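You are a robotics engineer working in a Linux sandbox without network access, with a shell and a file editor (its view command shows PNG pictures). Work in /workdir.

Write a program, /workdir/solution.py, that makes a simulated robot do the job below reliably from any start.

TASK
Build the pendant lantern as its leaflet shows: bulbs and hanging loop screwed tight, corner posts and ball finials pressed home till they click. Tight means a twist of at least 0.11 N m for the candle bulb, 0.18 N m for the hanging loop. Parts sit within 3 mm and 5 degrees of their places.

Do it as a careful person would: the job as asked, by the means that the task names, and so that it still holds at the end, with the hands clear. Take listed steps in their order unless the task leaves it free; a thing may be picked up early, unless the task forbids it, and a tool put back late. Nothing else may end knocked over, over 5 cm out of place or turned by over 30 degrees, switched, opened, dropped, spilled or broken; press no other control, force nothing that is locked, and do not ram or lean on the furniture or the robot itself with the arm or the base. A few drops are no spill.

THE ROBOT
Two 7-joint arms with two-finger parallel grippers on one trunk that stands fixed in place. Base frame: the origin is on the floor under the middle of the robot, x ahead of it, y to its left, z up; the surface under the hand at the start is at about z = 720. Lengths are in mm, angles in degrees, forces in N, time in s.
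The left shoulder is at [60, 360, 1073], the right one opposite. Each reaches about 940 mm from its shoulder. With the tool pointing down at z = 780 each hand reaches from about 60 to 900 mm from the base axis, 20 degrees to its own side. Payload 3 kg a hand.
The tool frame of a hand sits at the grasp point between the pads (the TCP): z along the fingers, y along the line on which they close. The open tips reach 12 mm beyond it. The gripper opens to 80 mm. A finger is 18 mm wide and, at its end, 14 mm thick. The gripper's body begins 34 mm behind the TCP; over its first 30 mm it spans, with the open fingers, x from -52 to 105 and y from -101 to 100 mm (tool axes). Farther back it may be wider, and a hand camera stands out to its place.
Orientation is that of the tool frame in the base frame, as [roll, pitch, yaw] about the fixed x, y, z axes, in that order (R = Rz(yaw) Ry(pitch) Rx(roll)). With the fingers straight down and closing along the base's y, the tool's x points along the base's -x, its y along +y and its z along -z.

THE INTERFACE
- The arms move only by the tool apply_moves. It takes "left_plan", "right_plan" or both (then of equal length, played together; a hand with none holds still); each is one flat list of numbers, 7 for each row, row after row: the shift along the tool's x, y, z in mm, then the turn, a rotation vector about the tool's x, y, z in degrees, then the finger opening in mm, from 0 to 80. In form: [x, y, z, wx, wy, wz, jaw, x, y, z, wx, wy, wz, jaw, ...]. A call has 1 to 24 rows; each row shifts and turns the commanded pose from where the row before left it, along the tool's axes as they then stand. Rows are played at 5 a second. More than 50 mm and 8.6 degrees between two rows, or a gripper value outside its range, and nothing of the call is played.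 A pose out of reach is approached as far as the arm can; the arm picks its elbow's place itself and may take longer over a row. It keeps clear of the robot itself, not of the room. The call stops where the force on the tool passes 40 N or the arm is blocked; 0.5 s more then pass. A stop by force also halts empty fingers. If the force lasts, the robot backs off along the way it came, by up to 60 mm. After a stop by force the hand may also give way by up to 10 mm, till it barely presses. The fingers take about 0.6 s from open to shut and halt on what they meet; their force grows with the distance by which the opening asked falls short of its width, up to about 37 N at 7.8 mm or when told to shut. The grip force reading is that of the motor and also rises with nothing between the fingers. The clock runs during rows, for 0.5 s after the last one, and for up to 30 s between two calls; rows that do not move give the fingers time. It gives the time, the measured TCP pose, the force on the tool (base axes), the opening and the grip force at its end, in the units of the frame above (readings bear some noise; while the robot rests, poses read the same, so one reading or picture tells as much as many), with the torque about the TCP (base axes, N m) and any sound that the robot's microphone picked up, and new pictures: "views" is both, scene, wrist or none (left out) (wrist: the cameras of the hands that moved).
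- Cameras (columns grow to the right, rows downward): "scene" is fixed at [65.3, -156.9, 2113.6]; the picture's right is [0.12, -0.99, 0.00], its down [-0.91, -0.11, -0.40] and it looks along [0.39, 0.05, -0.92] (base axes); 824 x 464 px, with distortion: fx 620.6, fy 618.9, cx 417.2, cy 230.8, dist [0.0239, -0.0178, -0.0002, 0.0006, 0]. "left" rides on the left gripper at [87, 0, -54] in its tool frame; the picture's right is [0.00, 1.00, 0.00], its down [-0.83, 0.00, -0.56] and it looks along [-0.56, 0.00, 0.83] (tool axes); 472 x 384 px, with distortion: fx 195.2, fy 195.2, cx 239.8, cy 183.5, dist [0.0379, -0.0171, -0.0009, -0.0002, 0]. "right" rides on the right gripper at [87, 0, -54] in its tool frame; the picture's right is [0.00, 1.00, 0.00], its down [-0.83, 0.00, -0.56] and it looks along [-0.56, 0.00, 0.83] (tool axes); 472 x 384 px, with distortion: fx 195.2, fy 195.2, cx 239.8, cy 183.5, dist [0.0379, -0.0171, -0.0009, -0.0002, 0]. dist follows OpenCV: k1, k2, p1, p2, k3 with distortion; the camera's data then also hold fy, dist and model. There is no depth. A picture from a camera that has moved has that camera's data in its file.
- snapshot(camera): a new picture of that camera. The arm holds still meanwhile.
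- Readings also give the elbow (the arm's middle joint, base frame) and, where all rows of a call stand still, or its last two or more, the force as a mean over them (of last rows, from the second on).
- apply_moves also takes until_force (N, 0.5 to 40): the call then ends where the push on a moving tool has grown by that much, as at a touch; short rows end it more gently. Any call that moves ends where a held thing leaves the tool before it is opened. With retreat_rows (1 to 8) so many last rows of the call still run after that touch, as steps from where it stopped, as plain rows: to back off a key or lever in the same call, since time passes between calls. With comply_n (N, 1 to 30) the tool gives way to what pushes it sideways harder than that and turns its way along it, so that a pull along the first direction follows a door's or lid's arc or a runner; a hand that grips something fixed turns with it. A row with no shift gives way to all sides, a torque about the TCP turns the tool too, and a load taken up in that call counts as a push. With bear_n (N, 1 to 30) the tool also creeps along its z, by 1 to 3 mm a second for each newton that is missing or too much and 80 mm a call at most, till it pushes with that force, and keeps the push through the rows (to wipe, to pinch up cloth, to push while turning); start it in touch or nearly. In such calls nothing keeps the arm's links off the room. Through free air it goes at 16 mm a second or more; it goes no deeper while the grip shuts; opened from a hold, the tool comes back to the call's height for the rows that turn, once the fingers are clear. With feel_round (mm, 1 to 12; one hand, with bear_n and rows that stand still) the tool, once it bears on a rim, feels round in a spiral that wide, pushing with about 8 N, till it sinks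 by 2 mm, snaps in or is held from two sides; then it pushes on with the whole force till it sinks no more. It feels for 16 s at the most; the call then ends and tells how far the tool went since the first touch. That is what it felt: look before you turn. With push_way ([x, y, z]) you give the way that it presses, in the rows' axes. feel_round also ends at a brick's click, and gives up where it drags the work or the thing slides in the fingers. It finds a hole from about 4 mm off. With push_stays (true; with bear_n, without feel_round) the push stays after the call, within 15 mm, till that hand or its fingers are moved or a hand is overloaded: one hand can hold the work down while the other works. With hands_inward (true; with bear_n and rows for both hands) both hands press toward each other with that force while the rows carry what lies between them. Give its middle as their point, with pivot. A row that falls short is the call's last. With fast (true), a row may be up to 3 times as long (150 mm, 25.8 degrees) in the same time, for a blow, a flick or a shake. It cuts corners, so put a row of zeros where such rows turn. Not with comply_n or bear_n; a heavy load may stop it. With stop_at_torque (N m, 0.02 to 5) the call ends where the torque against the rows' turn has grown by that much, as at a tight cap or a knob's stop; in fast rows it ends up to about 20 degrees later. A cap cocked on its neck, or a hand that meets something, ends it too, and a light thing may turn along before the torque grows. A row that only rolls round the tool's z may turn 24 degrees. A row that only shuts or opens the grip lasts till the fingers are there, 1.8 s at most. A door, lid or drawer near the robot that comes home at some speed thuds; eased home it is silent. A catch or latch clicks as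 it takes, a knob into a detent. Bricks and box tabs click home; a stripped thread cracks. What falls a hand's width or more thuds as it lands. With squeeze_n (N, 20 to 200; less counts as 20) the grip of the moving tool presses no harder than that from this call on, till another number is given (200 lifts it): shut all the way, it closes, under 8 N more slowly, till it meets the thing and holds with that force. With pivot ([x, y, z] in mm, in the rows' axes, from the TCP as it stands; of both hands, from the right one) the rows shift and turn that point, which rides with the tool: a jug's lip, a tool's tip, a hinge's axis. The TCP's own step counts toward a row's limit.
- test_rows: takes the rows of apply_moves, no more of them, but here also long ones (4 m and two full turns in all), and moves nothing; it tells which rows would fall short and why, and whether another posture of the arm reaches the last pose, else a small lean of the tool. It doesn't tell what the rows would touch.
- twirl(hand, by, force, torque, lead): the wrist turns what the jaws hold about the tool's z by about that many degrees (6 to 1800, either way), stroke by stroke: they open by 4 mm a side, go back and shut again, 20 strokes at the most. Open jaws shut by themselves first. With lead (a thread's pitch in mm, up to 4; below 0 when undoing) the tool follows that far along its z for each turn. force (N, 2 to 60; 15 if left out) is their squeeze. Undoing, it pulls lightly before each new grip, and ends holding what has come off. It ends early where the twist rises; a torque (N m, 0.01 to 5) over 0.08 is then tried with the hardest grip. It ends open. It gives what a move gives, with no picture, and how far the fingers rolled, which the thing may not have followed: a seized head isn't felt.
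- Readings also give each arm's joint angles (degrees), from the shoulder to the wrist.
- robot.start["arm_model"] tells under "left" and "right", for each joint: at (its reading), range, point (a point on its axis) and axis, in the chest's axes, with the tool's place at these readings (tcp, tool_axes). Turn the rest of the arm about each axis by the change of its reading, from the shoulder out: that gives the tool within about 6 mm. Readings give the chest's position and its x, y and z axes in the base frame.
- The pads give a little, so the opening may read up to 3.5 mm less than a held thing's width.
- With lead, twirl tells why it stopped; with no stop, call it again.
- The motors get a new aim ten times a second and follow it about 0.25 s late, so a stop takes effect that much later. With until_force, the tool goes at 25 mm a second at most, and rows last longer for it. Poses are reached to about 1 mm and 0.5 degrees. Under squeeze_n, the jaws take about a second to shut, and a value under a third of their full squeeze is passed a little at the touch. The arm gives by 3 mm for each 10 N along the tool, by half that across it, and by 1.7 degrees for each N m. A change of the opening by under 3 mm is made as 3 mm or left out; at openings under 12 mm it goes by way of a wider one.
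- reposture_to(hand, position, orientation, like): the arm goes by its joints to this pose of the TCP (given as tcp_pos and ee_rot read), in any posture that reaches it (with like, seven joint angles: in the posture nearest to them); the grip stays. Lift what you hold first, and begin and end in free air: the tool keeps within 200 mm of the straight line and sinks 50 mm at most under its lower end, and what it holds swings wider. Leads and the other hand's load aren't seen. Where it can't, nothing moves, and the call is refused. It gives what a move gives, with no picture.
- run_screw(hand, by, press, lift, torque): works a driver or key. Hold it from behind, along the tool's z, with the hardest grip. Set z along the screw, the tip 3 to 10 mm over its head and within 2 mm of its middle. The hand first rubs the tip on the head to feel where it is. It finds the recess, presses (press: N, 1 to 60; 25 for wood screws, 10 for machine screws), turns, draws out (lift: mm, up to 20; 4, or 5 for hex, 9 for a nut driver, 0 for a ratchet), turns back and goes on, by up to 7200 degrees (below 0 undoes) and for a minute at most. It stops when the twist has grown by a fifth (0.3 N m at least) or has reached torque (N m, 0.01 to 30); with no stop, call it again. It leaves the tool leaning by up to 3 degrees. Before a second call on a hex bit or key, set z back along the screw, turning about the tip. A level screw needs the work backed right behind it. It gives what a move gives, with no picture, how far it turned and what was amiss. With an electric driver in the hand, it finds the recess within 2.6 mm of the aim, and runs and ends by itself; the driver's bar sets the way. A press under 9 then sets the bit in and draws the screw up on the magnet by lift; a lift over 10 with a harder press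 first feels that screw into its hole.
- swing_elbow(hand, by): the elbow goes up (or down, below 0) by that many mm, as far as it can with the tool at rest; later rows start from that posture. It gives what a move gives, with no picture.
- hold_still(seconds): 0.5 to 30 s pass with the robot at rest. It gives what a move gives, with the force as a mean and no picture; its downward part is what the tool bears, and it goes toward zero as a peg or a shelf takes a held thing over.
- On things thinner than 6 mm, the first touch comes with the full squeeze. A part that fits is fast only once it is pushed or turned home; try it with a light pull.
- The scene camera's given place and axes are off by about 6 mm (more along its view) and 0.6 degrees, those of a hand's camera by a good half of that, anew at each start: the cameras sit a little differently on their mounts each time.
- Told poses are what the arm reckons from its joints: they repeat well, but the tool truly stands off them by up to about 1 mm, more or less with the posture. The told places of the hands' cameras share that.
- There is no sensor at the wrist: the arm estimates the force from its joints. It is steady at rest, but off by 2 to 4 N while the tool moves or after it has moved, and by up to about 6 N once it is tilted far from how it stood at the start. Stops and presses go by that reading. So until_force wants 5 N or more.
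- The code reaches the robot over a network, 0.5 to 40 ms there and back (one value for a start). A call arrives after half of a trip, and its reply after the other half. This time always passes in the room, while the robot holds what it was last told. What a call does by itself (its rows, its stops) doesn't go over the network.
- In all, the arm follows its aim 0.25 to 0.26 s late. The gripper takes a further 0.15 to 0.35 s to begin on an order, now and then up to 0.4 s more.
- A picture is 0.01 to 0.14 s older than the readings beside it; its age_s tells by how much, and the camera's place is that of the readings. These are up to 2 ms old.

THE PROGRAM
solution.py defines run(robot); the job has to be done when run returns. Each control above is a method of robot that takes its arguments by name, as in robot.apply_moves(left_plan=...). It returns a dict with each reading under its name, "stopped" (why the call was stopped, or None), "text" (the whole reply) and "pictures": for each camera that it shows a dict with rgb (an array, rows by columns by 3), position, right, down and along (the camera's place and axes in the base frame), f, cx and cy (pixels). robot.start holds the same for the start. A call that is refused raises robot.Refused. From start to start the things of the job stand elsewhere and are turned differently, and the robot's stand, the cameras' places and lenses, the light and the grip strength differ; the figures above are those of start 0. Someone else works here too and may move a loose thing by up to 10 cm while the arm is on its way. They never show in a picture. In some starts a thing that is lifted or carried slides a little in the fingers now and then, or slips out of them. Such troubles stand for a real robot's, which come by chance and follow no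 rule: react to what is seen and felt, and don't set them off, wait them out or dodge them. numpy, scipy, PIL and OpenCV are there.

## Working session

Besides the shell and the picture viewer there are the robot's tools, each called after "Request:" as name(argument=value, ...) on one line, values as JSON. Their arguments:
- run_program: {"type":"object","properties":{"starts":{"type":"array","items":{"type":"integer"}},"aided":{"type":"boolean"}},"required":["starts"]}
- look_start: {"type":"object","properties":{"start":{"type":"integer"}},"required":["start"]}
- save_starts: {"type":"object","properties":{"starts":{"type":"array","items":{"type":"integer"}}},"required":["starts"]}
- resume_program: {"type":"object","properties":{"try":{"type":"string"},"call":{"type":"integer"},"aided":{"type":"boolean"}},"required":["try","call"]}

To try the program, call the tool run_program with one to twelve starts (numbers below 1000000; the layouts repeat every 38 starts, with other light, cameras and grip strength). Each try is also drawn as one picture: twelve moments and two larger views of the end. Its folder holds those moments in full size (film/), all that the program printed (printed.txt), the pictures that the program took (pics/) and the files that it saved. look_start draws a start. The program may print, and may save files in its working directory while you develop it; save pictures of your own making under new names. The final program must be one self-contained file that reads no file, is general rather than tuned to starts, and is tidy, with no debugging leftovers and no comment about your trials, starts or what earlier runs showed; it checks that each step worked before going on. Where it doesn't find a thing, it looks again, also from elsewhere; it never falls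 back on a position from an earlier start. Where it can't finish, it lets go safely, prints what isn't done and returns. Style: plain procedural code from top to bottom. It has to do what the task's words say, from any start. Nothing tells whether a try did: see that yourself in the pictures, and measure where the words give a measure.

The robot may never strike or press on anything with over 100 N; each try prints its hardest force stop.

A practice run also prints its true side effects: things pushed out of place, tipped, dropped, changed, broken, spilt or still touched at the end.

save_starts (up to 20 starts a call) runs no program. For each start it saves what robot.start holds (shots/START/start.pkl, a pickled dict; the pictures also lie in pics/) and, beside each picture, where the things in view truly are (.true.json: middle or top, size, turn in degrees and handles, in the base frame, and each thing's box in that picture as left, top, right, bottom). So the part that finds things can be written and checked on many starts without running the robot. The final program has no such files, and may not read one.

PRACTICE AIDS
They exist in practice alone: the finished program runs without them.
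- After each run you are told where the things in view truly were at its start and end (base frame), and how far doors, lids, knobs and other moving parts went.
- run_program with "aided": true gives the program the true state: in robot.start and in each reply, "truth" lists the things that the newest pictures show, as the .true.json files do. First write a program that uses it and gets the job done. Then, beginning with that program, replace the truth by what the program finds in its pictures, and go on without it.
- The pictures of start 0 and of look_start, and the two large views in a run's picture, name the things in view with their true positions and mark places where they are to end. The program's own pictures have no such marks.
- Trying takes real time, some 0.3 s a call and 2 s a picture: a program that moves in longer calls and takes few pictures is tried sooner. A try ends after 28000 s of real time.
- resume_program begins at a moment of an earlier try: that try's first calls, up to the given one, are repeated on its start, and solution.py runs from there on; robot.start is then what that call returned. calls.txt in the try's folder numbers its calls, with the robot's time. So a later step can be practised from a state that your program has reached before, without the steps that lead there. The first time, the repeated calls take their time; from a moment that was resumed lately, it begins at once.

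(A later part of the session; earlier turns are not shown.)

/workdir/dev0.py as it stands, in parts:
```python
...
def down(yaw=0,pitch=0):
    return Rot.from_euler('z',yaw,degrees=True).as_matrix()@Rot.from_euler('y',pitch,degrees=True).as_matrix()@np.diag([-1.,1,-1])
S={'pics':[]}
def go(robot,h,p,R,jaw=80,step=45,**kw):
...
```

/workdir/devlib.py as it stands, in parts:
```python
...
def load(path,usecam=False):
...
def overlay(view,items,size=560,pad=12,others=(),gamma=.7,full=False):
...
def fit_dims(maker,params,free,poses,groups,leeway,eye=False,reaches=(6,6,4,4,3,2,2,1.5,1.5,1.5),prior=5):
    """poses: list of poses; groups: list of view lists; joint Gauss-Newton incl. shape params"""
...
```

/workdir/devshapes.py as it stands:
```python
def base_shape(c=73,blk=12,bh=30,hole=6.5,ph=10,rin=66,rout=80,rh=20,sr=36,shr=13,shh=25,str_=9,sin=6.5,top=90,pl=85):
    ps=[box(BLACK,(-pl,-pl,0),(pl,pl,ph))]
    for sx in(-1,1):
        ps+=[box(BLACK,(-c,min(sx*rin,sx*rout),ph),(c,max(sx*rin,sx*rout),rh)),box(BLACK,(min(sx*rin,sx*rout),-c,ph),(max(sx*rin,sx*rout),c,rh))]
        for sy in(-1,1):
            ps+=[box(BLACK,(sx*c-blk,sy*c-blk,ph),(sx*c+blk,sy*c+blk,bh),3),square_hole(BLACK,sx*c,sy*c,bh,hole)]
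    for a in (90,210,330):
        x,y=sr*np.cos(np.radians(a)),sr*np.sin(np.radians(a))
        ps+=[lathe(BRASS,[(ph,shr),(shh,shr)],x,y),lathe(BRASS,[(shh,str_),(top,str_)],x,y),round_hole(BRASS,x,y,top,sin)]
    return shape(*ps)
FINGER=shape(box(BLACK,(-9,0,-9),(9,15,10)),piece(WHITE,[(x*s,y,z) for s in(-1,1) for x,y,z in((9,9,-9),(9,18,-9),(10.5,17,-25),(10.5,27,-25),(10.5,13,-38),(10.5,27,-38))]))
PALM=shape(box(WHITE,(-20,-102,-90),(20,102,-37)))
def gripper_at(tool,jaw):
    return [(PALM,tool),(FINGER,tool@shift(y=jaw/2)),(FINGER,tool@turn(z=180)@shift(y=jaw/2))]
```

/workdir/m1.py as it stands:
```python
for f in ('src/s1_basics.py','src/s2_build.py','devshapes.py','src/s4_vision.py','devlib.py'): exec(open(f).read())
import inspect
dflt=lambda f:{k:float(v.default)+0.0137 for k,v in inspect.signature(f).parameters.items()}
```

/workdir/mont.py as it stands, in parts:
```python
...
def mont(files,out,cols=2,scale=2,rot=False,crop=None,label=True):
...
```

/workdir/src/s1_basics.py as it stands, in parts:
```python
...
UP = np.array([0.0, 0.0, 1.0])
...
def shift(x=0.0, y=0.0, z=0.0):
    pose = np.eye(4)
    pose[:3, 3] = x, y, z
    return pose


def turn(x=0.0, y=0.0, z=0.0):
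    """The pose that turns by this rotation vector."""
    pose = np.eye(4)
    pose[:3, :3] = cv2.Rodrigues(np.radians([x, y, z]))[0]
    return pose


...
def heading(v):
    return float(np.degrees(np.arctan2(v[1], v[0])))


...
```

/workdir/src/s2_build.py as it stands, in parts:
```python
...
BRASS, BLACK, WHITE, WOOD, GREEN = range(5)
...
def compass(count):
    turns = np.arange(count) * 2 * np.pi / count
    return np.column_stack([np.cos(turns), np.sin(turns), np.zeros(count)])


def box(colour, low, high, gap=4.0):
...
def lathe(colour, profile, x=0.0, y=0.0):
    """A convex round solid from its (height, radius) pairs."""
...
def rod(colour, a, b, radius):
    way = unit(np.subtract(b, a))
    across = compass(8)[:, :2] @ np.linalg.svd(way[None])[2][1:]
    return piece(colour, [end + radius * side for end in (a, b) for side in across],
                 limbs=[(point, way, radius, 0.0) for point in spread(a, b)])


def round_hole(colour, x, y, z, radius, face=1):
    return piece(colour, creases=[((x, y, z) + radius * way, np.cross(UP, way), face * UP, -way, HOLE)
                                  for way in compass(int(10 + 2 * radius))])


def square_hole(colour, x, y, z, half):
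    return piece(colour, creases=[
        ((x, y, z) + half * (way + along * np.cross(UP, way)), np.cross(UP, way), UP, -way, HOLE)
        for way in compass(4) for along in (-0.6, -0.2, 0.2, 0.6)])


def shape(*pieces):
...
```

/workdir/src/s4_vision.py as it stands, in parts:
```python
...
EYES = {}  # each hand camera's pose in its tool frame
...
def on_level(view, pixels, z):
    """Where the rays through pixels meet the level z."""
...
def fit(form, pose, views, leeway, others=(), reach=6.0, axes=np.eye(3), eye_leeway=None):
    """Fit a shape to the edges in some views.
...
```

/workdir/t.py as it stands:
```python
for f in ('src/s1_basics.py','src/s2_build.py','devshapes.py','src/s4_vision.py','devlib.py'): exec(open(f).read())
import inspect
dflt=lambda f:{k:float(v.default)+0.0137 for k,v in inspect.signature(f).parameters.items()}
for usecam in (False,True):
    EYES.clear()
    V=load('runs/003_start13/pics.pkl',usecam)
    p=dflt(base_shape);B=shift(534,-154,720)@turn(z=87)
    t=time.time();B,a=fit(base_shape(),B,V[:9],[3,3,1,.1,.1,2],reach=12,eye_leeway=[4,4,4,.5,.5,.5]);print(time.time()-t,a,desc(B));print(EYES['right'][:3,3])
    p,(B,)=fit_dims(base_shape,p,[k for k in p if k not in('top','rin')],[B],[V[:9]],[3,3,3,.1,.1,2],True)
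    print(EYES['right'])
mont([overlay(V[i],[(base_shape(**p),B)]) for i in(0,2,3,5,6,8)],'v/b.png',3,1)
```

View /workdir/v/b.png

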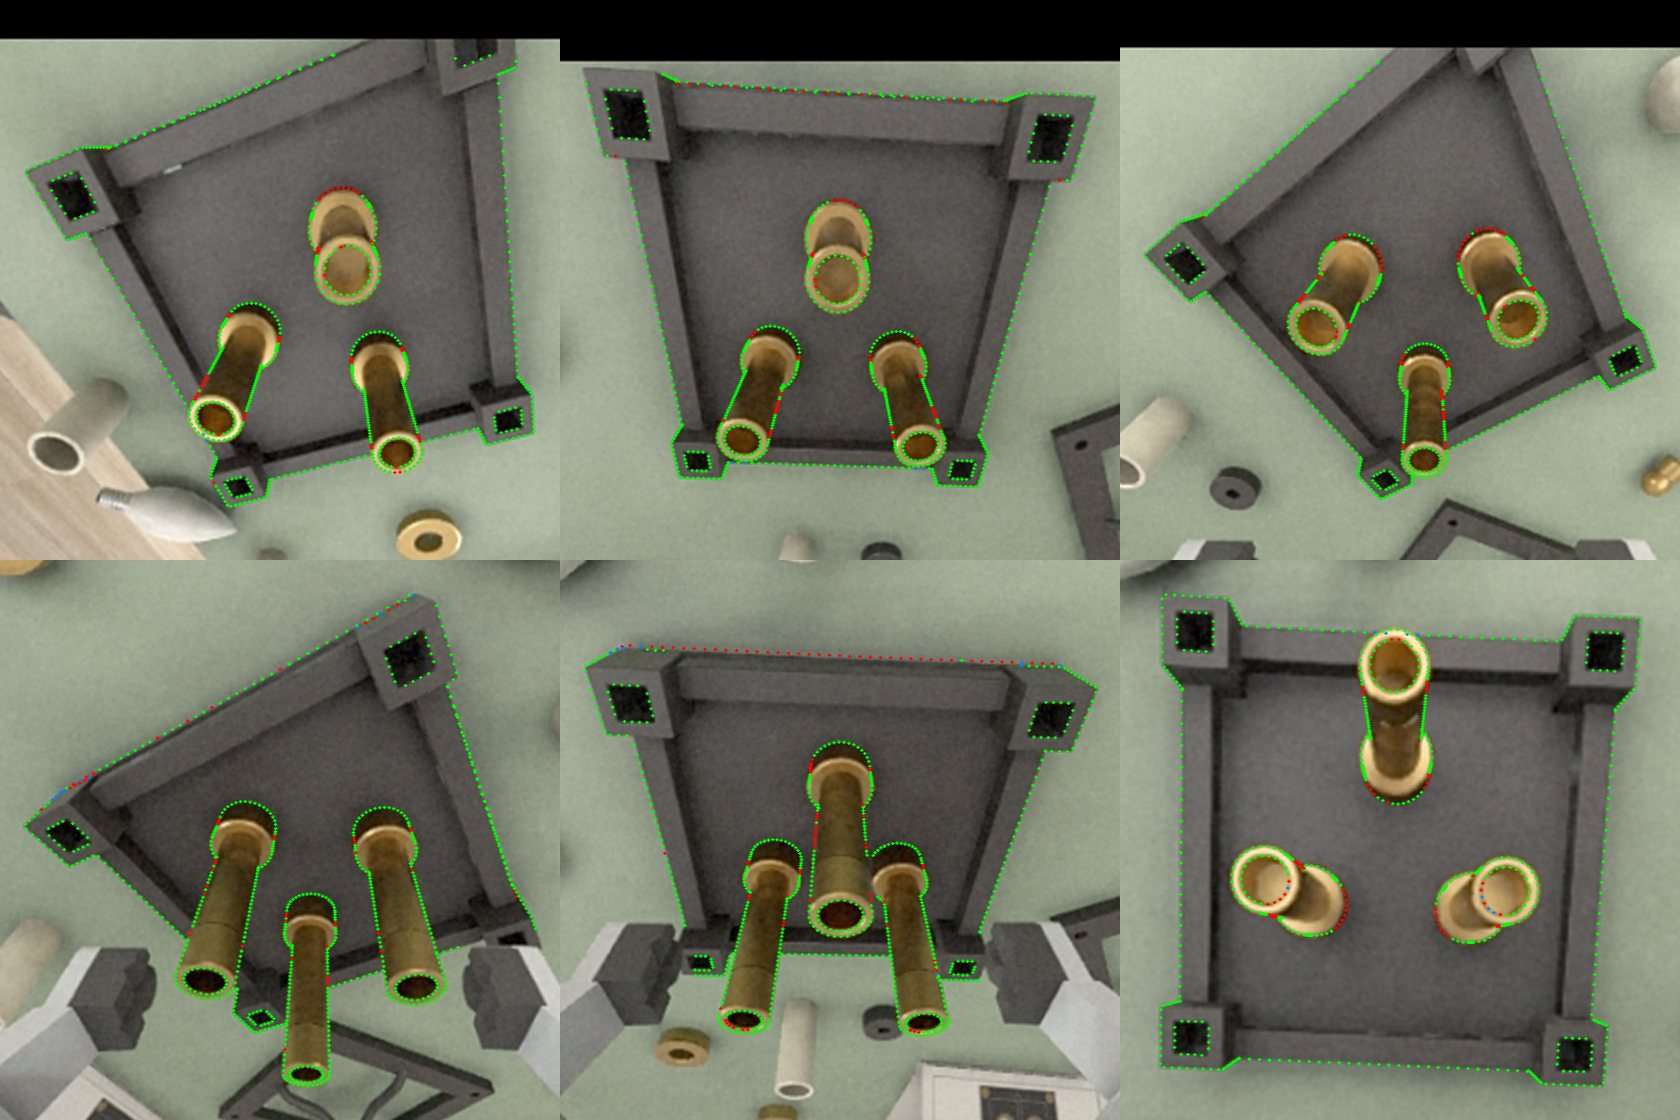

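```bash
cd /workdir; export OPENBLAS_NUM_THREADS=1; sed -i '1i import os;os.environ["OPENBLAS_NUM_THREADS"]="1"' m1.py; python3 - <<'E'
s=open('devshapes.py').read()
s=s[s.index('FINGER='):]
s='''def plain(p): return {"solids":p["solids"],"creases":[],"limbs":[]}
def base_shape(c=73,blk=12,bh=30,hole=6.4,ph=8,rin=72,rout=83.3,rh=16,sr=37,shr=13,shh=22,str_=8.9,sin=6.4,top=90,pl=85,z0=2):
    ps=[box(BLACK,(-pl,-pl,z0),(pl,pl,ph))]
    for sx in(-1,1):
        ps+=[box(BLACK,(-c,min(sx*rin,sx*rout),ph),(c,max(sx*rin,sx*rout),rh)),box(BLACK,(min(sx*rin,sx*rout),-c,ph),(max(sx*rin,sx*rout),c,rh))]
        for sy in(-1,1):
            ps+=[box(BLACK,(sx*c-blk,sy*c-blk,ph),(sx*c+blk,sy*c+blk,bh),3),square_hole(BLACK,sx*c,sy*c,bh,hole)]
    for a in (90,210,330):
        x,y=sr*np.cos(np.radians(a)),sr*np.sin(np.radians(a))
        ps+=[plain(lathe(BRASS,[(ph,shr),(shh,shr)],x,y)),lathe(BRASS,[(shh,str_),(top,str_)],x,y),round_hole(BRASS,x,y,top,sin)]
    return shape(*ps)
def cup_shape(r=20,h=12,ri=10): return shape(lathe(BRASS,[(0,r),(h,r)]),round_hole(BRASS,0,0,h,ri))
def sleeve_shape(r=12,h=55,ri=10): return shape(lathe(WHITE,[(0,r),(h,r)]),round_hole(WHITE,0,0,h,ri))
def collar_shape(r=15.5,h=12,ri=5): return shape(lathe(BLACK,[(0,r),(h,r)]),round_hole(BLACK,0,0,h,ri))
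def bulb_shape(rs=6,r17=8.5,r22=11,r27=13,r32=15,r37=15.7,r42=16,r47=15.8,r52=15,r57=13.8,r62=12,r67=10,r72=7.7,r78=4.7,r85=1,z0=1,z1=17):
    pr=[(z1,r17),(22,r22),(27,r27),(32,r32),(37,r37),(42,r42),(47,r47),(52,r52),(57,r57),(62,r62),(67,r67),(72,r72),(78,r78),(85,r85)]
    return shape(lathe(WHITE,[(z0,rs),(z1,rs)]),lathe(WHITE,pr))
def finial_shape(r=8.5,h=11,br=9,bz=19):
    return shape(lathe(BRASS,[(0,r),(h,r)]),lathe(BRASS,[(bz+br*np.sin(a),br*np.cos(a)) for a in np.radians(np.arange(-60,91,15))]),round_hole(BRASS,0,0,0,3.3,-1))
def loop_shape(r=12,h=13,R=16,t=3,cz=30,ri=4.3):
    pts=[np.array([R*np.sin(a),0,cz+R*np.cos(a)]) for a in np.radians(np.arange(0,361,20))]
    return shape(lathe(BRASS,[(0,r),(h,r)]),round_hole(BRASS,0,0,0,ri,-1),*[rod(BRASS,a,b,t) for a,b in zip(pts,pts[1:])])
def block_shape(l=100,w=24,h=22,sp=66,r=7): return shape(box(WOOD,(-l,-w,0),(l,w,h)),*[round_hole(WOOD,x,0,h,r) for x in(-sp,0,sp)])
def rack_shape(l=110,w=22,h=38): return shape(box(WOOD,(-l,-w,0),(l,w,h)),*[plain(box(BLACK,(x-8,-8,8),(x+8,8,205))) for x in(-84,-28,28,84)])
def post_shape(w=6,h=178,r=3,top=195): return shape(box(BLACK,(-w,-w,32),(w,w,h)),lathe(BLACK,[(h,r),(top,r)]))
def roof_shape(o=85,i=63,t=8,c=73,hr=4,hubr=13,h0=28,h1=48,sr=4,top=72,rr=3,x0=72,z0=8,x1=36,z1=22,x2=12,z2=36):
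    ps=[lathe(BLACK,[(h0,hubr),(h1,hubr)]),lathe(BRASS,[(h1,sr),(top,sr)])]
    for s in(-1,1):
        lo,hi=sorted((s*i,s*o))
        ps+=[box(BLACK,(-o,lo,0),(o,hi,t)),box(BLACK,(lo,-i,0),(hi,i,t)),round_hole(BLACK,s*c,c,t,hr),round_hole(BLACK,s*c,-c,t,hr)]
    for w in compass(4): ps+=[rod(BLACK,w*x0+UP*z0,w*x1+UP*z1,rr),rod(BLACK,w*x1+UP*z1,w*x2+UP*z2,rr)]
    return shape(*ps)
def pad_shape(x=8.8,z0=-9,z1=9.5,t=10,y0=0,xb=8.8): return shape(box(BLACK,(-xb,y0,z0),(x,t,z1),1.5))
'''+s
open('devshapes.py','w').write(s)
E
cat m1.py - > t.py <<'E'
V=load('runs/003_start13/pics.pkl')
p=dflt(base_shape);B=shift(534,-154,720)@turn(z=87)
B,a=fit(base_shape(),B,V[:9],[3,3,1,.1,.1,2],reach=12,eye_leeway=[4,4,4,.5,.5,.5])
p,(B,)=fit_dims(base_shape,p,[k for k in p if k not in('top','rin','ph','shr','shh')],[B],[V[:9]],[3,3,3,.1,.1,2],True,reaches=(3,2,2,1.5,1.5))
print(EYES['right'])
ims=[]
def do(maker,poses,groups,lee,free=None,eye=False,show=None,**kw):
    p=dflt(maker);groups=[[V[i] for i in g] for g in groups]
    poses=[fit(maker(),q,g,lee,reach=10)[0] for q,g in zip(poses,groups)]
    p,poses=fit_dims(maker,p,free or list(p),poses,groups,lee,eye,**kw)
    for i in show or [0]: ims.append(overlay(groups[0][i],[(maker(**p),poses[0])],size=420))
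    return p,poses
Z=B[2,3]
flat=[3,3,0,0,0,0]
do(cup_shape,[shift(546,-322,Z)],[[12,13,2,8,9,22,6]],flat)
do(sleeve_shape,[shift(701,-183,Z),shift(403,-160,Z)],[[25,24,8],[1,5,6,7]],flat)
do(collar_shape,[shift(714,-122,Z)],[[24,25,8,4]],flat)
def lying(c,d,tilt,s): return shift(*c)@turn(z=d)@turn(y=tilt)@shift(z=-s)
def pt(i,u,v,z): return on_level(V[i],[u,v],z)[0]
do(bulb_shape,[lying((440,-482,736),heading(pt(15,180,147,736)-pt(15,280,232,736)),97,42.5)],[[14,15,16,17]],[3,3,1,5,5,5],show=[0,3],prior=1)
c=pt(18,192,197,728);b=pt(18,199,232,732)
do(loop_shape,[lying(c,heading(c-b),103,30)@turn(z=90)],[[18,19,20,22]],[3,3,2,9,9,9],show=[0,2,3])
c=pt(9,219,166,742)
do(block_shape,[shift(c[0],c[1],Z)@turn(z=heading(pt(9,220,219,742)-c))],[[21,22,23,9,12,13]],[3,3,0,0,0,3])
R=shift(639,89,720)@turn(z=-63)
R,a=fit(roof_shape(),R,V[26:30]+V[36:39],[1,1,.5,.1,.1,1],reach=12,eye_leeway=[4,4,4,.5,.5,.5])
do(roof_shape,[R],[[27,28,29,26,36,37,38,39,31,32]],[3,3,3,.1,.1,2],eye=True,show=[0,2,8])
print(EYES['left'])
pickle.dump(EYES,open('eyes13.pkl','wb'))
mont(ims,'v/b.png',4,1)
E
time python3 t.py
```

```text
med|res| 0.198 agree 0.91 {'c': '72.90±0.05', 'blk': '11.74±0.03', 'bh': '30.29±0.09', 'hole': '6.41±0.04', 'rout': '83.14±0.07', 'rh': '16.36±0.15', 'sr': '36.93±0.03', 'str_': '8.79±0.02', 'sin': '6.38±0.03', 'pl': '84.39±0.06', 'z0': '2.19±0.39'}
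    [ 533.64 -153.99  719.6 ] tilt 0.1 dir -10 yaw 87.2
[[ -0.    -0.82  -0.57  85.05]
 [  1.    -0.    -0.     2.81]
 [ -0.    -0.57   0.82 -54.75]
 [  0.     0.     0.     1.  ]]
med|res| 0.367 agree 0.68 {'r': '21.03±0.06', 'h': '12.19±0.09', 'ri': '9.85±0.06'}
    [ 545.41 -323.04  719.6 ] tilt 0.0 dir -157 yaw -0.0
med|res| 0.290 agree 0.79 {'r': '12.14±0.03', 'h': '55.23±0.08', 'ri': '9.69±0.04'}
    [ 701.31 -183.73  719.6 ] tilt 0.0 dir -173 yaw -0.0
    [ 403.01 -160.46  719.6 ] tilt 0.0 dir 31 yaw -0.0
med|res| 0.243 agree 0.93 {'r': '15.32±0.07', 'h': '11.44±0.18', 'ri': '4.44±0.10'}
    [ 713.75 -121.93  719.6 ] tilt 0.0 dir 29 yaw -0.0
med|res| 0.172 agree 0.90 {'rs': '5.23±0.14', 'r17': '7.25±0.22', 'r22': '10.46±0.24', 'r27': '13.81±0.20', 'r32': '14.93±0.15', 'r37': '15.92±0.14', 'r42': '15.95±0.14', 'r47': '15.97±0.14', 'r52': '14.79±0.16', 'r57': '13.53±0.15', 'r62': '12.24±0.18', 'r67': '9.82±0.21', 'r72': '7.60±0.21', 'r78': '4.32±0.27', 'r85': '-1.40±1.00', 'z0': '-0.83±0.35', 'z1': '15.52±0.38'}
    [ 466.43 -452.74  740.61] tilt 97.0 dir -132 yaw 42.8
med|res| 0.308 agree 0.81 {'r': '12.20±0.08', 'h': '10.69±0.28', 'R': '14.70±0.08', 't': '2.88±0.05', 'cz': '30.63±0.13', 'ri': '4.18±0.13'}
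    [ 580.03 -535.25  734.83] tilt 103.6 dir -72 yaw 17.8
med|res| 0.206 agree 0.94 {'l': '99.69±0.07', 'w': '27.75±0.04', 'h': '24.42±0.06', 'sp': '69.82±0.08', 'r': '6.90±0.04'}
    [ 579.01 -423.61  719.6 ] tilt 0.0 dir -116 yaw -1.0
med|res| 0.119 agree 0.95 {'o': '84.73±0.04', 'i': '63.09±0.05', 't': '9.50±0.11', 'c': '72.89±0.05', 'hr': '3.68±0.04', 'hubr': '13.67±0.06', 'h0': '27.75±0.32', 'h1': '51.62±0.26', 'sr': '3.84±0.05', 'top': '70.51±0.24', 'rr': '3.77±0.03', 'x0': '74.45±4.96', 'z0': '14.82±0.79', 'x1': '29.92±0.74', 'z1': '20.83±0.28', 'x2': '9.88±4.33', 'z2': '32.40±2.51'}
    [639.69  89.61 732.51] tilt 0.1 dir -133 yaw -62.7
[[  0.    -0.82  -0.57  83.11]
 [  1.     0.     0.    -0.79]
 [ -0.    -0.57   0.82 -62.5 ]
 [  0.     0.     0.     1.  ]]
real	0m20.408s
user	0m19.943s
sys	0m0.388s
```

View /workdir/v/b.png

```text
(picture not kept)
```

```bash
cd /workdir; cat >> devshapes.py <<'E'
def cup_shape(r=20,h=12,ri=10,r0=17): return shape(lathe(BRASS,[(0,r0),(h,r)]),round_hole(BRASS,0,0,h,ri))
def roof_shape(o=85,i=63,t=10,c=73,hr=3.7,hubr=14,h0=28,h1=52,sr=4,top=71,rr=3.8,za=13,zb=15,zc=21,zd=30,ze=36):
    ps=[lathe(BLACK,[(h0,hubr),(h1,hubr)]),lathe(BRASS,[(h1,sr),(top,sr)])]
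    for s in(-1,1):
        lo,hi=sorted((s*i,s*o))
        ps+=[box(BLACK,(-o,lo,0),(o,hi,t)),box(BLACK,(lo,-i,0),(hi,i,t)),round_hole(BLACK,s*c,c,t,hr),round_hole(BLACK,s*c,-c,t,hr)]
    pr=list(zip((72,57,42,27,12),(za,zb,zc,zd,ze)))
    for w in compass(4): ps+=[rod(BLACK,w*a[0]+UP*a[1],w*b[0]+UP*b[1],rr) for a,b in zip(pr,pr[1:])]
    return shape(*ps)
def pads_shape(x=8.8,z0=-9,z1=9.5,t=10,y0=0.3,xb=8.8,jaw=80):
    return shape(box(BLACK,(-xb,jaw/2+y0,z0),(x,jaw/2+t,z1),1.5),box(BLACK,(-xb,-jaw/2-t,z0),(x,-jaw/2-y0,z1),1.5))
E
cat m1.py - > t.py <<'E'
V=load('runs/003_start13/pics.pkl');EYES['right']=pickle.load(open('eyes13.pkl','rb'))['right']
ims=[]
def do(maker,poses,groups,lee,free=None,eye=False,show=None,first=10,**kw):
    p=dflt(maker);groups=[[V[i] for i in g] for g in groups]
    poses=[fit(maker(),q,g,lee,reach=first)[0] for q,g in zip(poses,groups)]
    p,poses=fit_dims(maker,p,free or list(p),poses,groups,lee,eye,**kw)
    for i in show or [0]: ims.append(overlay(groups[0][i],[(maker(**p),poses[0])],size=400))
    return p,poses
Z=719.6
flat=[3,3,0,0,0,0]
do(cup_shape,[shift(546,-322,Z)],[[12,13,2,8,9,22,6,23,15]],flat,show=[0,7])
def lying(c,d,tilt,s): return shift(*c)@turn(z=d)@turn(y=tilt)@shift(z=-s)
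def pt(i,u,v,z): return on_level(V[i],[u,v],z)[0]
R=shift(639,89,720)@turn(z=-63)
R,a=fit(roof_shape(),R,V[26:30]+V[36:39],[1,1,.0,.1,.1,1],reach=12,eye_leeway=[4,4,4,.5,.5,.5])
do(roof_shape,[R],[[27,28,29,26,36,37,38,39,31,32,30]],[3,3,0,.1,.1,2],eye=True,show=[8])
print(EYES['left'])
pickle.dump(EYES,open('eyes13.pkl','wb'))
do(finial_shape,[lying((431,90,729),heading(pt(30,232,133,729)-pt(30,255,152,729)),88,14),lying((470,34,729),heading(pt(30,258,232,729)-pt(30,236,230,729)),88,14)],[[30,31,32,33],[30,31,32,33]],[3,3,1,5,5,5],show=[0,1])
c=np.array([547,274.])+1.5*np.array([56,3])
do(rack_shape,[shift(*c,720)@turn(z=3)],[[34,35,36,37,38,39,26,27,28]],[3,3,0,0,0,3],show=[4,8])
do(post_shape,[shift(547+56*i,274+3*i,728)@turn(z=3) for i in range(4)],[[34,37,38]]*4,[2,2,0,1,1,3],show=[0,2],first=5)
g=gripper_at;gripper_at=lambda t,j:[]
for i in (18,33):
    v=dict(V[i]);v['tool']=np.eye(4);V.append(v)
    do(pads_shape,[np.eye(4)],[[len(V)-1]],[0,1,0,0,0,0],free=['z0','z1','t','y0'],first=3)
mont(ims,'v/b.png',4,1)
E
time python3 t.py
```

```text
med|res| 0.244 agree 0.90 {'r': '21.17±0.05', 'h': '12.19±0.07', 'ri': '9.83±0.05', 'r0': '19.14±0.08'}
    [ 545.41 -322.93  719.6 ] tilt 0.0 dir -1 yaw -0.0
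med|res| 0.126 agree 0.95 {'o': '84.72±0.04', 'i': '63.10±0.04', 't': '9.53±0.09', 'c': '72.89±0.05', 'hr': '3.68±0.04', 'hubr': '13.66±0.06', 'h0': '27.81±0.32', 'h1': '51.69±0.25', 'sr': '3.84±0.05', 'top': '70.61±0.23', 'rr': '3.77±0.03', 'za': '11.71±0.58', 'zb': '17.58±0.19', 'zc': '19.05±0.16', 'zd': '22.02±0.16', 'ze': '31.74±0.31'}
    [639.67  89.65 720.  ] tilt 0.1 dir -154 yaw -62.7
[[  0.    -0.82  -0.57  83.02]
 [  1.     0.     0.    -0.73]
 [  0.    -0.57   0.82 -50.04]
 [  0.     0.     0.     1.  ]]
med|res| 0.265 agree 0.91 {'r': '8.28±0.05', 'h': '10.63±0.15', 'br': '8.97±0.06', 'bz': '19.43±0.13'}
    [445.55  87.69 727.91] tilt 87.9 dir 168 yaw 169.0
    [457.93  29.12 728.03] tilt 88.2 dir 24 yaw 22.7
med|res| 0.113 agree 1.00 {'l': '109.77±0.08', 'w': '31.84±0.04', 'h': '35.47±0.12'}
    [630.71 279.13 720.  ] tilt 0.0 dir -24 yaw 2.9
med|res| 0.109 agree 0.87 {'w': '5.80±0.02', 'h': '174.39±0.21', 'r': '2.85±0.05', 'top': '192.63±0.14'}
    [546.91 274.77 728.  ] tilt 0.0 dir 174 yaw 4.2
    [602.7 278.  728. ] tilt 0.1 dir -93 yaw 3.0
    [658.68 280.65 728.  ] tilt 0.1 dir 133 yaw 3.4
    [714.65 283.35 728.  ] tilt 0.1 dir 120 yaw 2.3
med|res| 0.169 agree 0.64 {'z0': '-4.61±0.13', 'z1': '9.31±0.15', 't': '9.23±0.09', 'y0': '-0.05±0.11'}
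    [-0.    0.03 -0.  ] tilt 0.0 dir 97 yaw 0.0
med|res| 0.166 agree 0.42 {'z0': '-8.99±5.00', 'z1': '12.40±0.24', 't': '9.38±0.09', 'y0': '0.08±0.10'}
    [-0.    0.04  0.  ] tilt 0.0 dir 107 yaw 0.0
real	0m15.468s
user	0m15.034s
sys	0m0.352s
```

View /workdir/v/b.png

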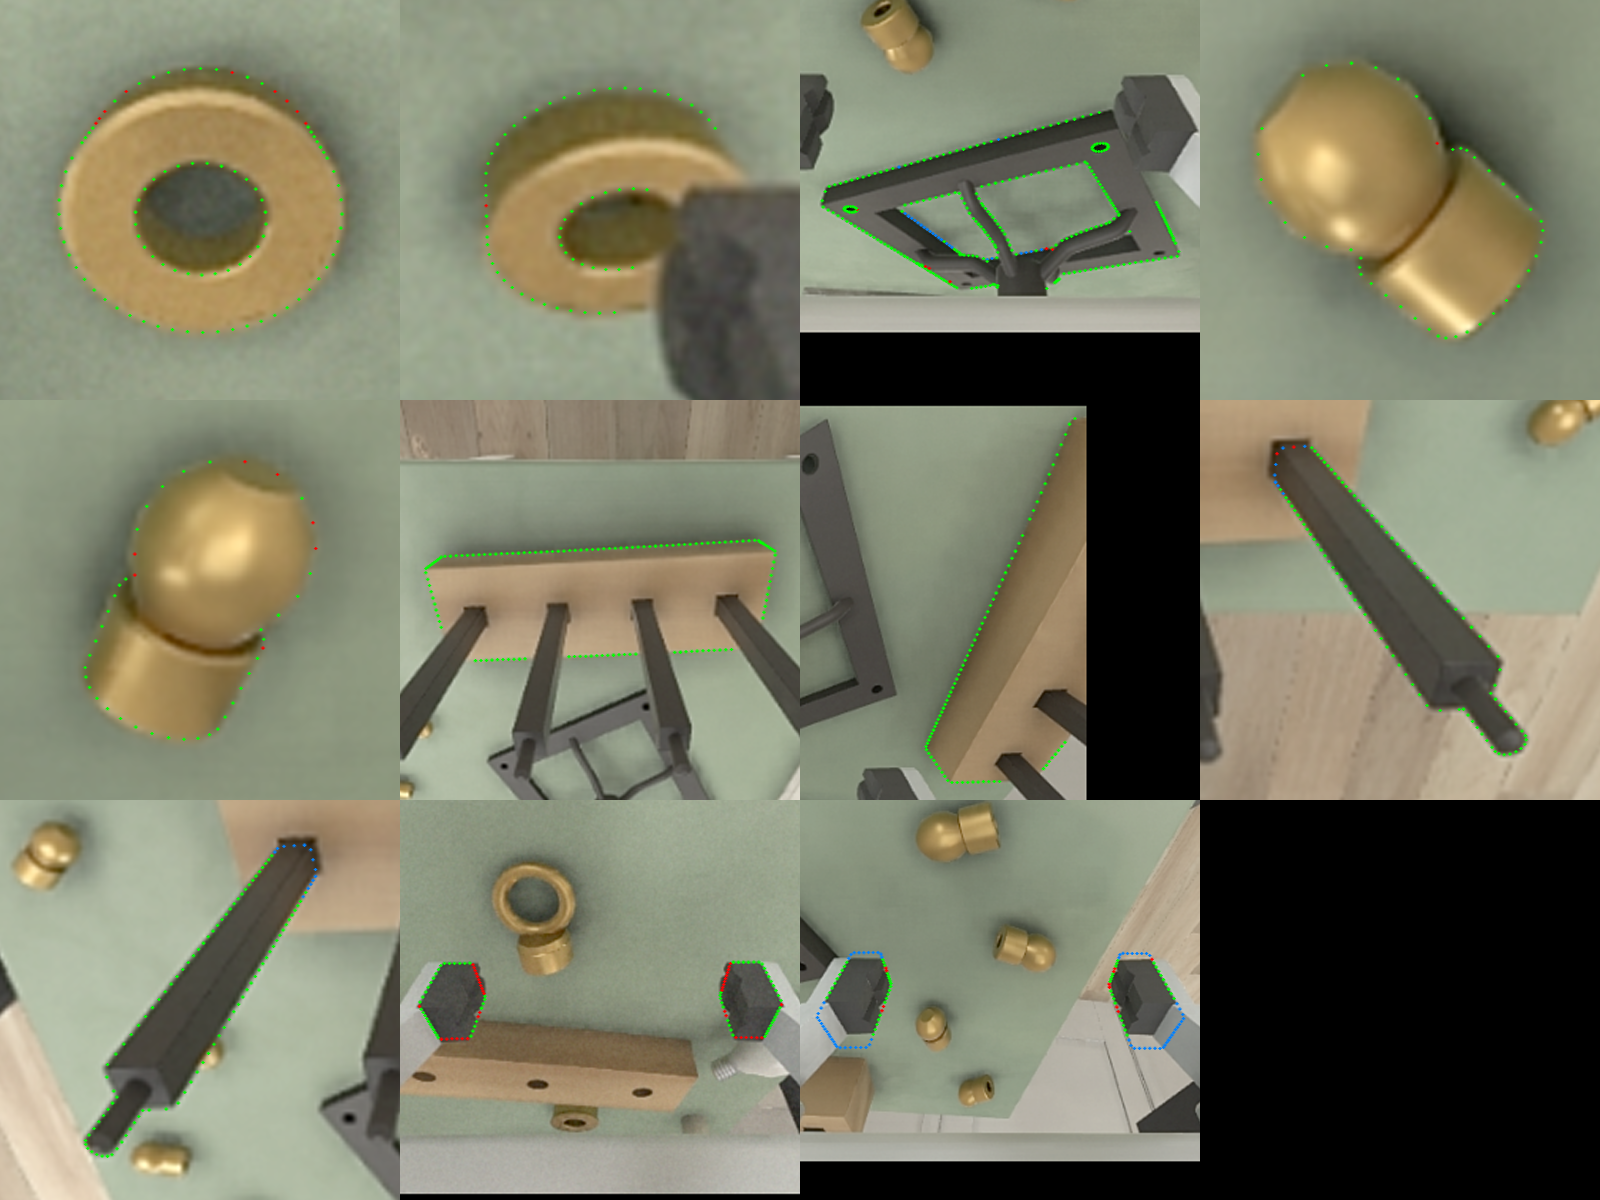

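```bash
cd /workdir; cat dev0.py > solution.py; cat >> solution.py <<'E'
def run(robot):
    S['r']=robot.start;h='right'
    def raw(rows,**kw):
        S['r']=r=robot.apply_moves(right_plan=[float(x) for q in rows for x in q],**kw)
        print('  raw',rows[0][:6],len(rows),r[h+'_tcp_pos'],r[h+'_ee_rot'],r[h+'_force'],r['stopped'],r['time'])
    go(robot,h,[545,-415,900],down())
    Z=[0,0,0,0,0,0,80]
    for i in range(3): raw([Z])
    S['r']=r=robot.hold_still(seconds=3);print(r[h+'_tcp_pos'],r[h+'_force'])
    for i in range(6): raw([[.3,0,0,0,0,0,80]])
    for i in range(6): raw([[-.3,0,0,0,0,0,80]])
    for i in range(4): raw([[0,.3,0,0,0,0,80]])
    for k in range(2):
      for s in (1,-1):
        raw([[40*s,0,0,0,0,0,80]]*2);raw([Z]);raw([Z]*3)
    for s in (1,-1): raw([[0,40*s,0,0,0,0,80]]*2);raw([Z]);raw([Z]*3)
    for s in (1,-1): raw([[0,0,40*s,0,0,0,80]]*2);raw([Z]);raw([Z]*3)
    for i in range(5): raw([[0,0,2,0,0,0,80]]*3)
    for yaw,pitches in ((0,(0,45,55,65,75)),(180,(-20,-28,-36))):
        go(robot,h,[545,-415,860],down(yaw/2),20)
        for p in pitches:
            go(robot,h,[545,-415,780],down(yaw,p),20)
            go(robot,h,[545,-415,725],down(yaw,p),20,step=2,until_force=6)
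            print('TOUCH',yaw,p,S['r'][h+'_tcp_pos'][2]-720,'tip',12*np.cos(np.radians(p))+9*abs(np.sin(np.radians(p))))
            raw([Z[:6]+[20]]*3)
            go(robot,h,[545,-415,780],down(yaw,p),20)
    go(robot,h,[545,-415,900],down(90),20)
    for like in ([30,10,-35,130,10,40,-20],[-7,10,0,130,0,40,-7],[-7,10,0,130,0,40,-7]):
        S['r']=r=robot.reposture_to(hand=h,position=[545,-415,900],orientation=[180,0,180],like=like)
        print(r[h+'_tcp_pos'],r[h+'_joint angles'],r['time'])
    print(r['text'][:200],'...',r['text'][-300:])
    print(robot.test_rows(right_plan=[-500,0,0,0,0,0,20])['text'])
E
```

```text
(no output)
```

Request:
run_program(starts=[2], aided=true)

```text
start 2: the program ran to its end; ended at 122 s after 89 calls; force stops 0; side effects: none; picture: runs/004_start2/film.png
truly, at the start (base frame, mm): lantern base middle [547.0, -34.0, 765.0], turned 0.0 degrees; drip cup middle [480.0, -463.0, 726.0], turned 91.0 degrees; candle sleeve middle [357.0, -133.0, 747.0], turned 67.0 degrees; drip cup middle [364.0, -245.0, 726.0], turned -16.0 degrees; candle sleeve middle [262.0, -114.0, 747.0], turned -155.0 degrees; drip cup middle [693.0, -169.0, 726.0], turned -59.0 degrees; candle sleeve middle [512.0, -266.0, 747.0], turned -155.0 degrees; lantern roof middle [516.0, 170.0, 756.0], turned -89.0 degrees; crown collar middle [343.0, -72.0, 726.0], turned -47.0 degrees; candle bulb middle [632.0, -178.0, 736.0], turned -44.0 degrees; candle bulb middle [476.0, -215.0, 736.0], turned -71.0 degrees; candle bulb middle [548.0, -167.0, 736.0], turned -140.0 degrees; corner post middle [321.0, 313.0, 825.0], turned -89.0 degrees; ball finial middle [374.0, 217.0, 729.0], turned 80.0 degrees; corner post middle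 [377.0, 313.0, 825.0], turned -89.0 degrees; ball finial middle [540.0, 349.0, 729.0], turned -177.0 degrees
truly, at the end (base frame, mm): lantern base middle [547.0, -34.0, 765.0], turned 0.0 degrees; drip cup middle [480.0, -463.0, 726.0], turned 91.0 degrees; candle sleeve middle [357.0, -133.0, 747.0], turned 67.0 degrees; drip cup middle [364.0, -245.0, 726.0], turned -16.0 degrees; candle sleeve middle [262.0, -114.0, 747.0], turned -155.0 degrees; drip cup middle [693.0, -169.0, 726.0], turned -59.0 degrees; candle sleeve middle [512.0, -266.0, 747.0], turned -155.0 degrees; lantern roof middle [516.0, 170.0, 756.0], turned -89.0 degrees; crown collar middle [343.0, -72.0, 726.0], turned -47.0 degrees; candle bulb middle [632.0, -178.0, 736.0], turned -44.0 degrees; candle bulb middle [476.0, -215.0, 736.0], turned -71.0 degrees; candle bulb middle [548.0, -167.0, 736.0], turned -140.0 degrees; corner post middle [321.0, 313.0, 825.0], turned -89.0 degrees; ball finial middle [374.0, 217.0, 729.0], turned 80.0 degrees; corner post middle [377.0, 313.0, 825.0], turned -89.0 degrees; ball finial middle [540.0, 349.0, 729.0], turned -177.0 degrees
 545. -415.  725.] [545.2, -415.2, 758.9] [179.9, 28.1, 0.2] [-29.1, 39.0, 23.6, 114.9, -20.9, 59.3, -171.2] [0.4, 0.2, 0.0] [0.24, -0.09, -0.12] 20.4 stopped in row 13 (right hand): the force on the tool changed by as much as was asked; the commanded pose now lies on the row's line, as far along as the tool got 104.8
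TOUCH 180 -28 38.89999999999998 tip 14.820615179380141
  raw [0, 0, 0, 0, 0, 0] 3 [545.1, -415.2, 758.9] [179.9, 28.1, 0.2] [0.3, 0.3, -0.1] None 106.0
right [ 545. -415.  780.] [545.0, -415.1, 779.7] [179.9, 28.1, -0.3] [-29.9, 36.2, 24.6, 115.8, -19.5, 61.0, -171.6] [1.4, 0.7, 0.0] [0.23, 0.15, -0.12] 20.4 None 107.1
right [ 545. -415.  780.] [545.1, -414.6, 780.2] [179.9, 36.0, 0.2] [-27.8, 40.4, 23.9, 108.7, -18.8, 71.8, -172.2] [1.5, -0.1, 0.8] [0.1, -0.09, -0.11] 20.4 None 108.3
right [ 545. -415.  725.] [545.7, -414.2, 758.9] [-179.6, 36.0, 0.1] [-27.4, 43.3, 23.3, 107.6, -19.4, 70.3, -171.9] [2.2, 0.2, 6.6] [0.34, 0.22, -0.01] 20.4 stopped in row 13 (right hand): the force on the tool changed by as much as was asked; the commanded pose now lies on the row's line, as far along as the tool got 111.4
TOUCH 180 -36 38.89999999999998 tip 14.998271203131628
  raw [0, 0, 0, 0, 0, 0] 3 [545.6, -414.3, 759.0] [-179.7, 36.0, 0.1] [1.9, -0.1, 0.4] None 112.6
right [ 545. -415.  780.] [545.0, -415.6, 779.9] [-179.7, 36.0, 0.1] [-28.1, 40.6, 24.0, 108.6, -18.6, 71.9, -172.4] [1.1, 0.3, 0.1] [0.2, -0.02, -0.22] 20.4 None 113.7
right [ 545. -415.  900.] [544.3, -414.1, 899.8] [-179.7, -0.4, -90.1] [-24.7, 6.3, 18.1, 140.0, -4.1, 33.6, -93.2] [-0.3, 1.4, 1.0] [0.06, -0.23, -0.28] 20.4 None 117.0
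[545.3, -414.8, 899.9] [27.8, 7.5, -33.7, 139.6, 7.7, 34.2, -11.9] 119.7
[545.2, -414.9, 900.4] [-4.2, 6.3, -2.2, 139.4, 0.3, 34.6, -6.7] 121.4
[545.1, -414.9, 900.1] [-4.2, 6.3, -2.2, 139.4, 0.3, 34.6, -6.7] 122.1
time: 122.1
left_tcp_pos: [524.9, 292.6, 995.5]
left_ee_rot: [180.0, 0.0, 180.0]
left_force: [0.2, 0.6, -0.4]
left_wrist_torque: [-0.05, 0.13, -0.07]
left_grip_width: 80.0
left_finger_force: 0.2
left_ ... 4, -0.1, -0.1]
right_wrist_torque: [0.09, 0.03, -0.34]
right_grip_width: 20.4
right_finger_force: 0.1
right_joint angles: [-4.2, 6.3, -2.2, 139.4, 0.3, 34.6, -6.7]
right_elbow: [176.2, -372.2, 1378.1]
chest position: [-0.0, 0.4, 1072.9]
chest axes: [[1.0, 0.0, 0.0], [0.0, 1.0, 0.0], [0.0, 0.0, 1.0]]
right hand would fall short: row 1 (row 1: the arm is stretched; short by 180.0 mm and 0.0 degrees; no clear posture reaches the last pose from here)
```

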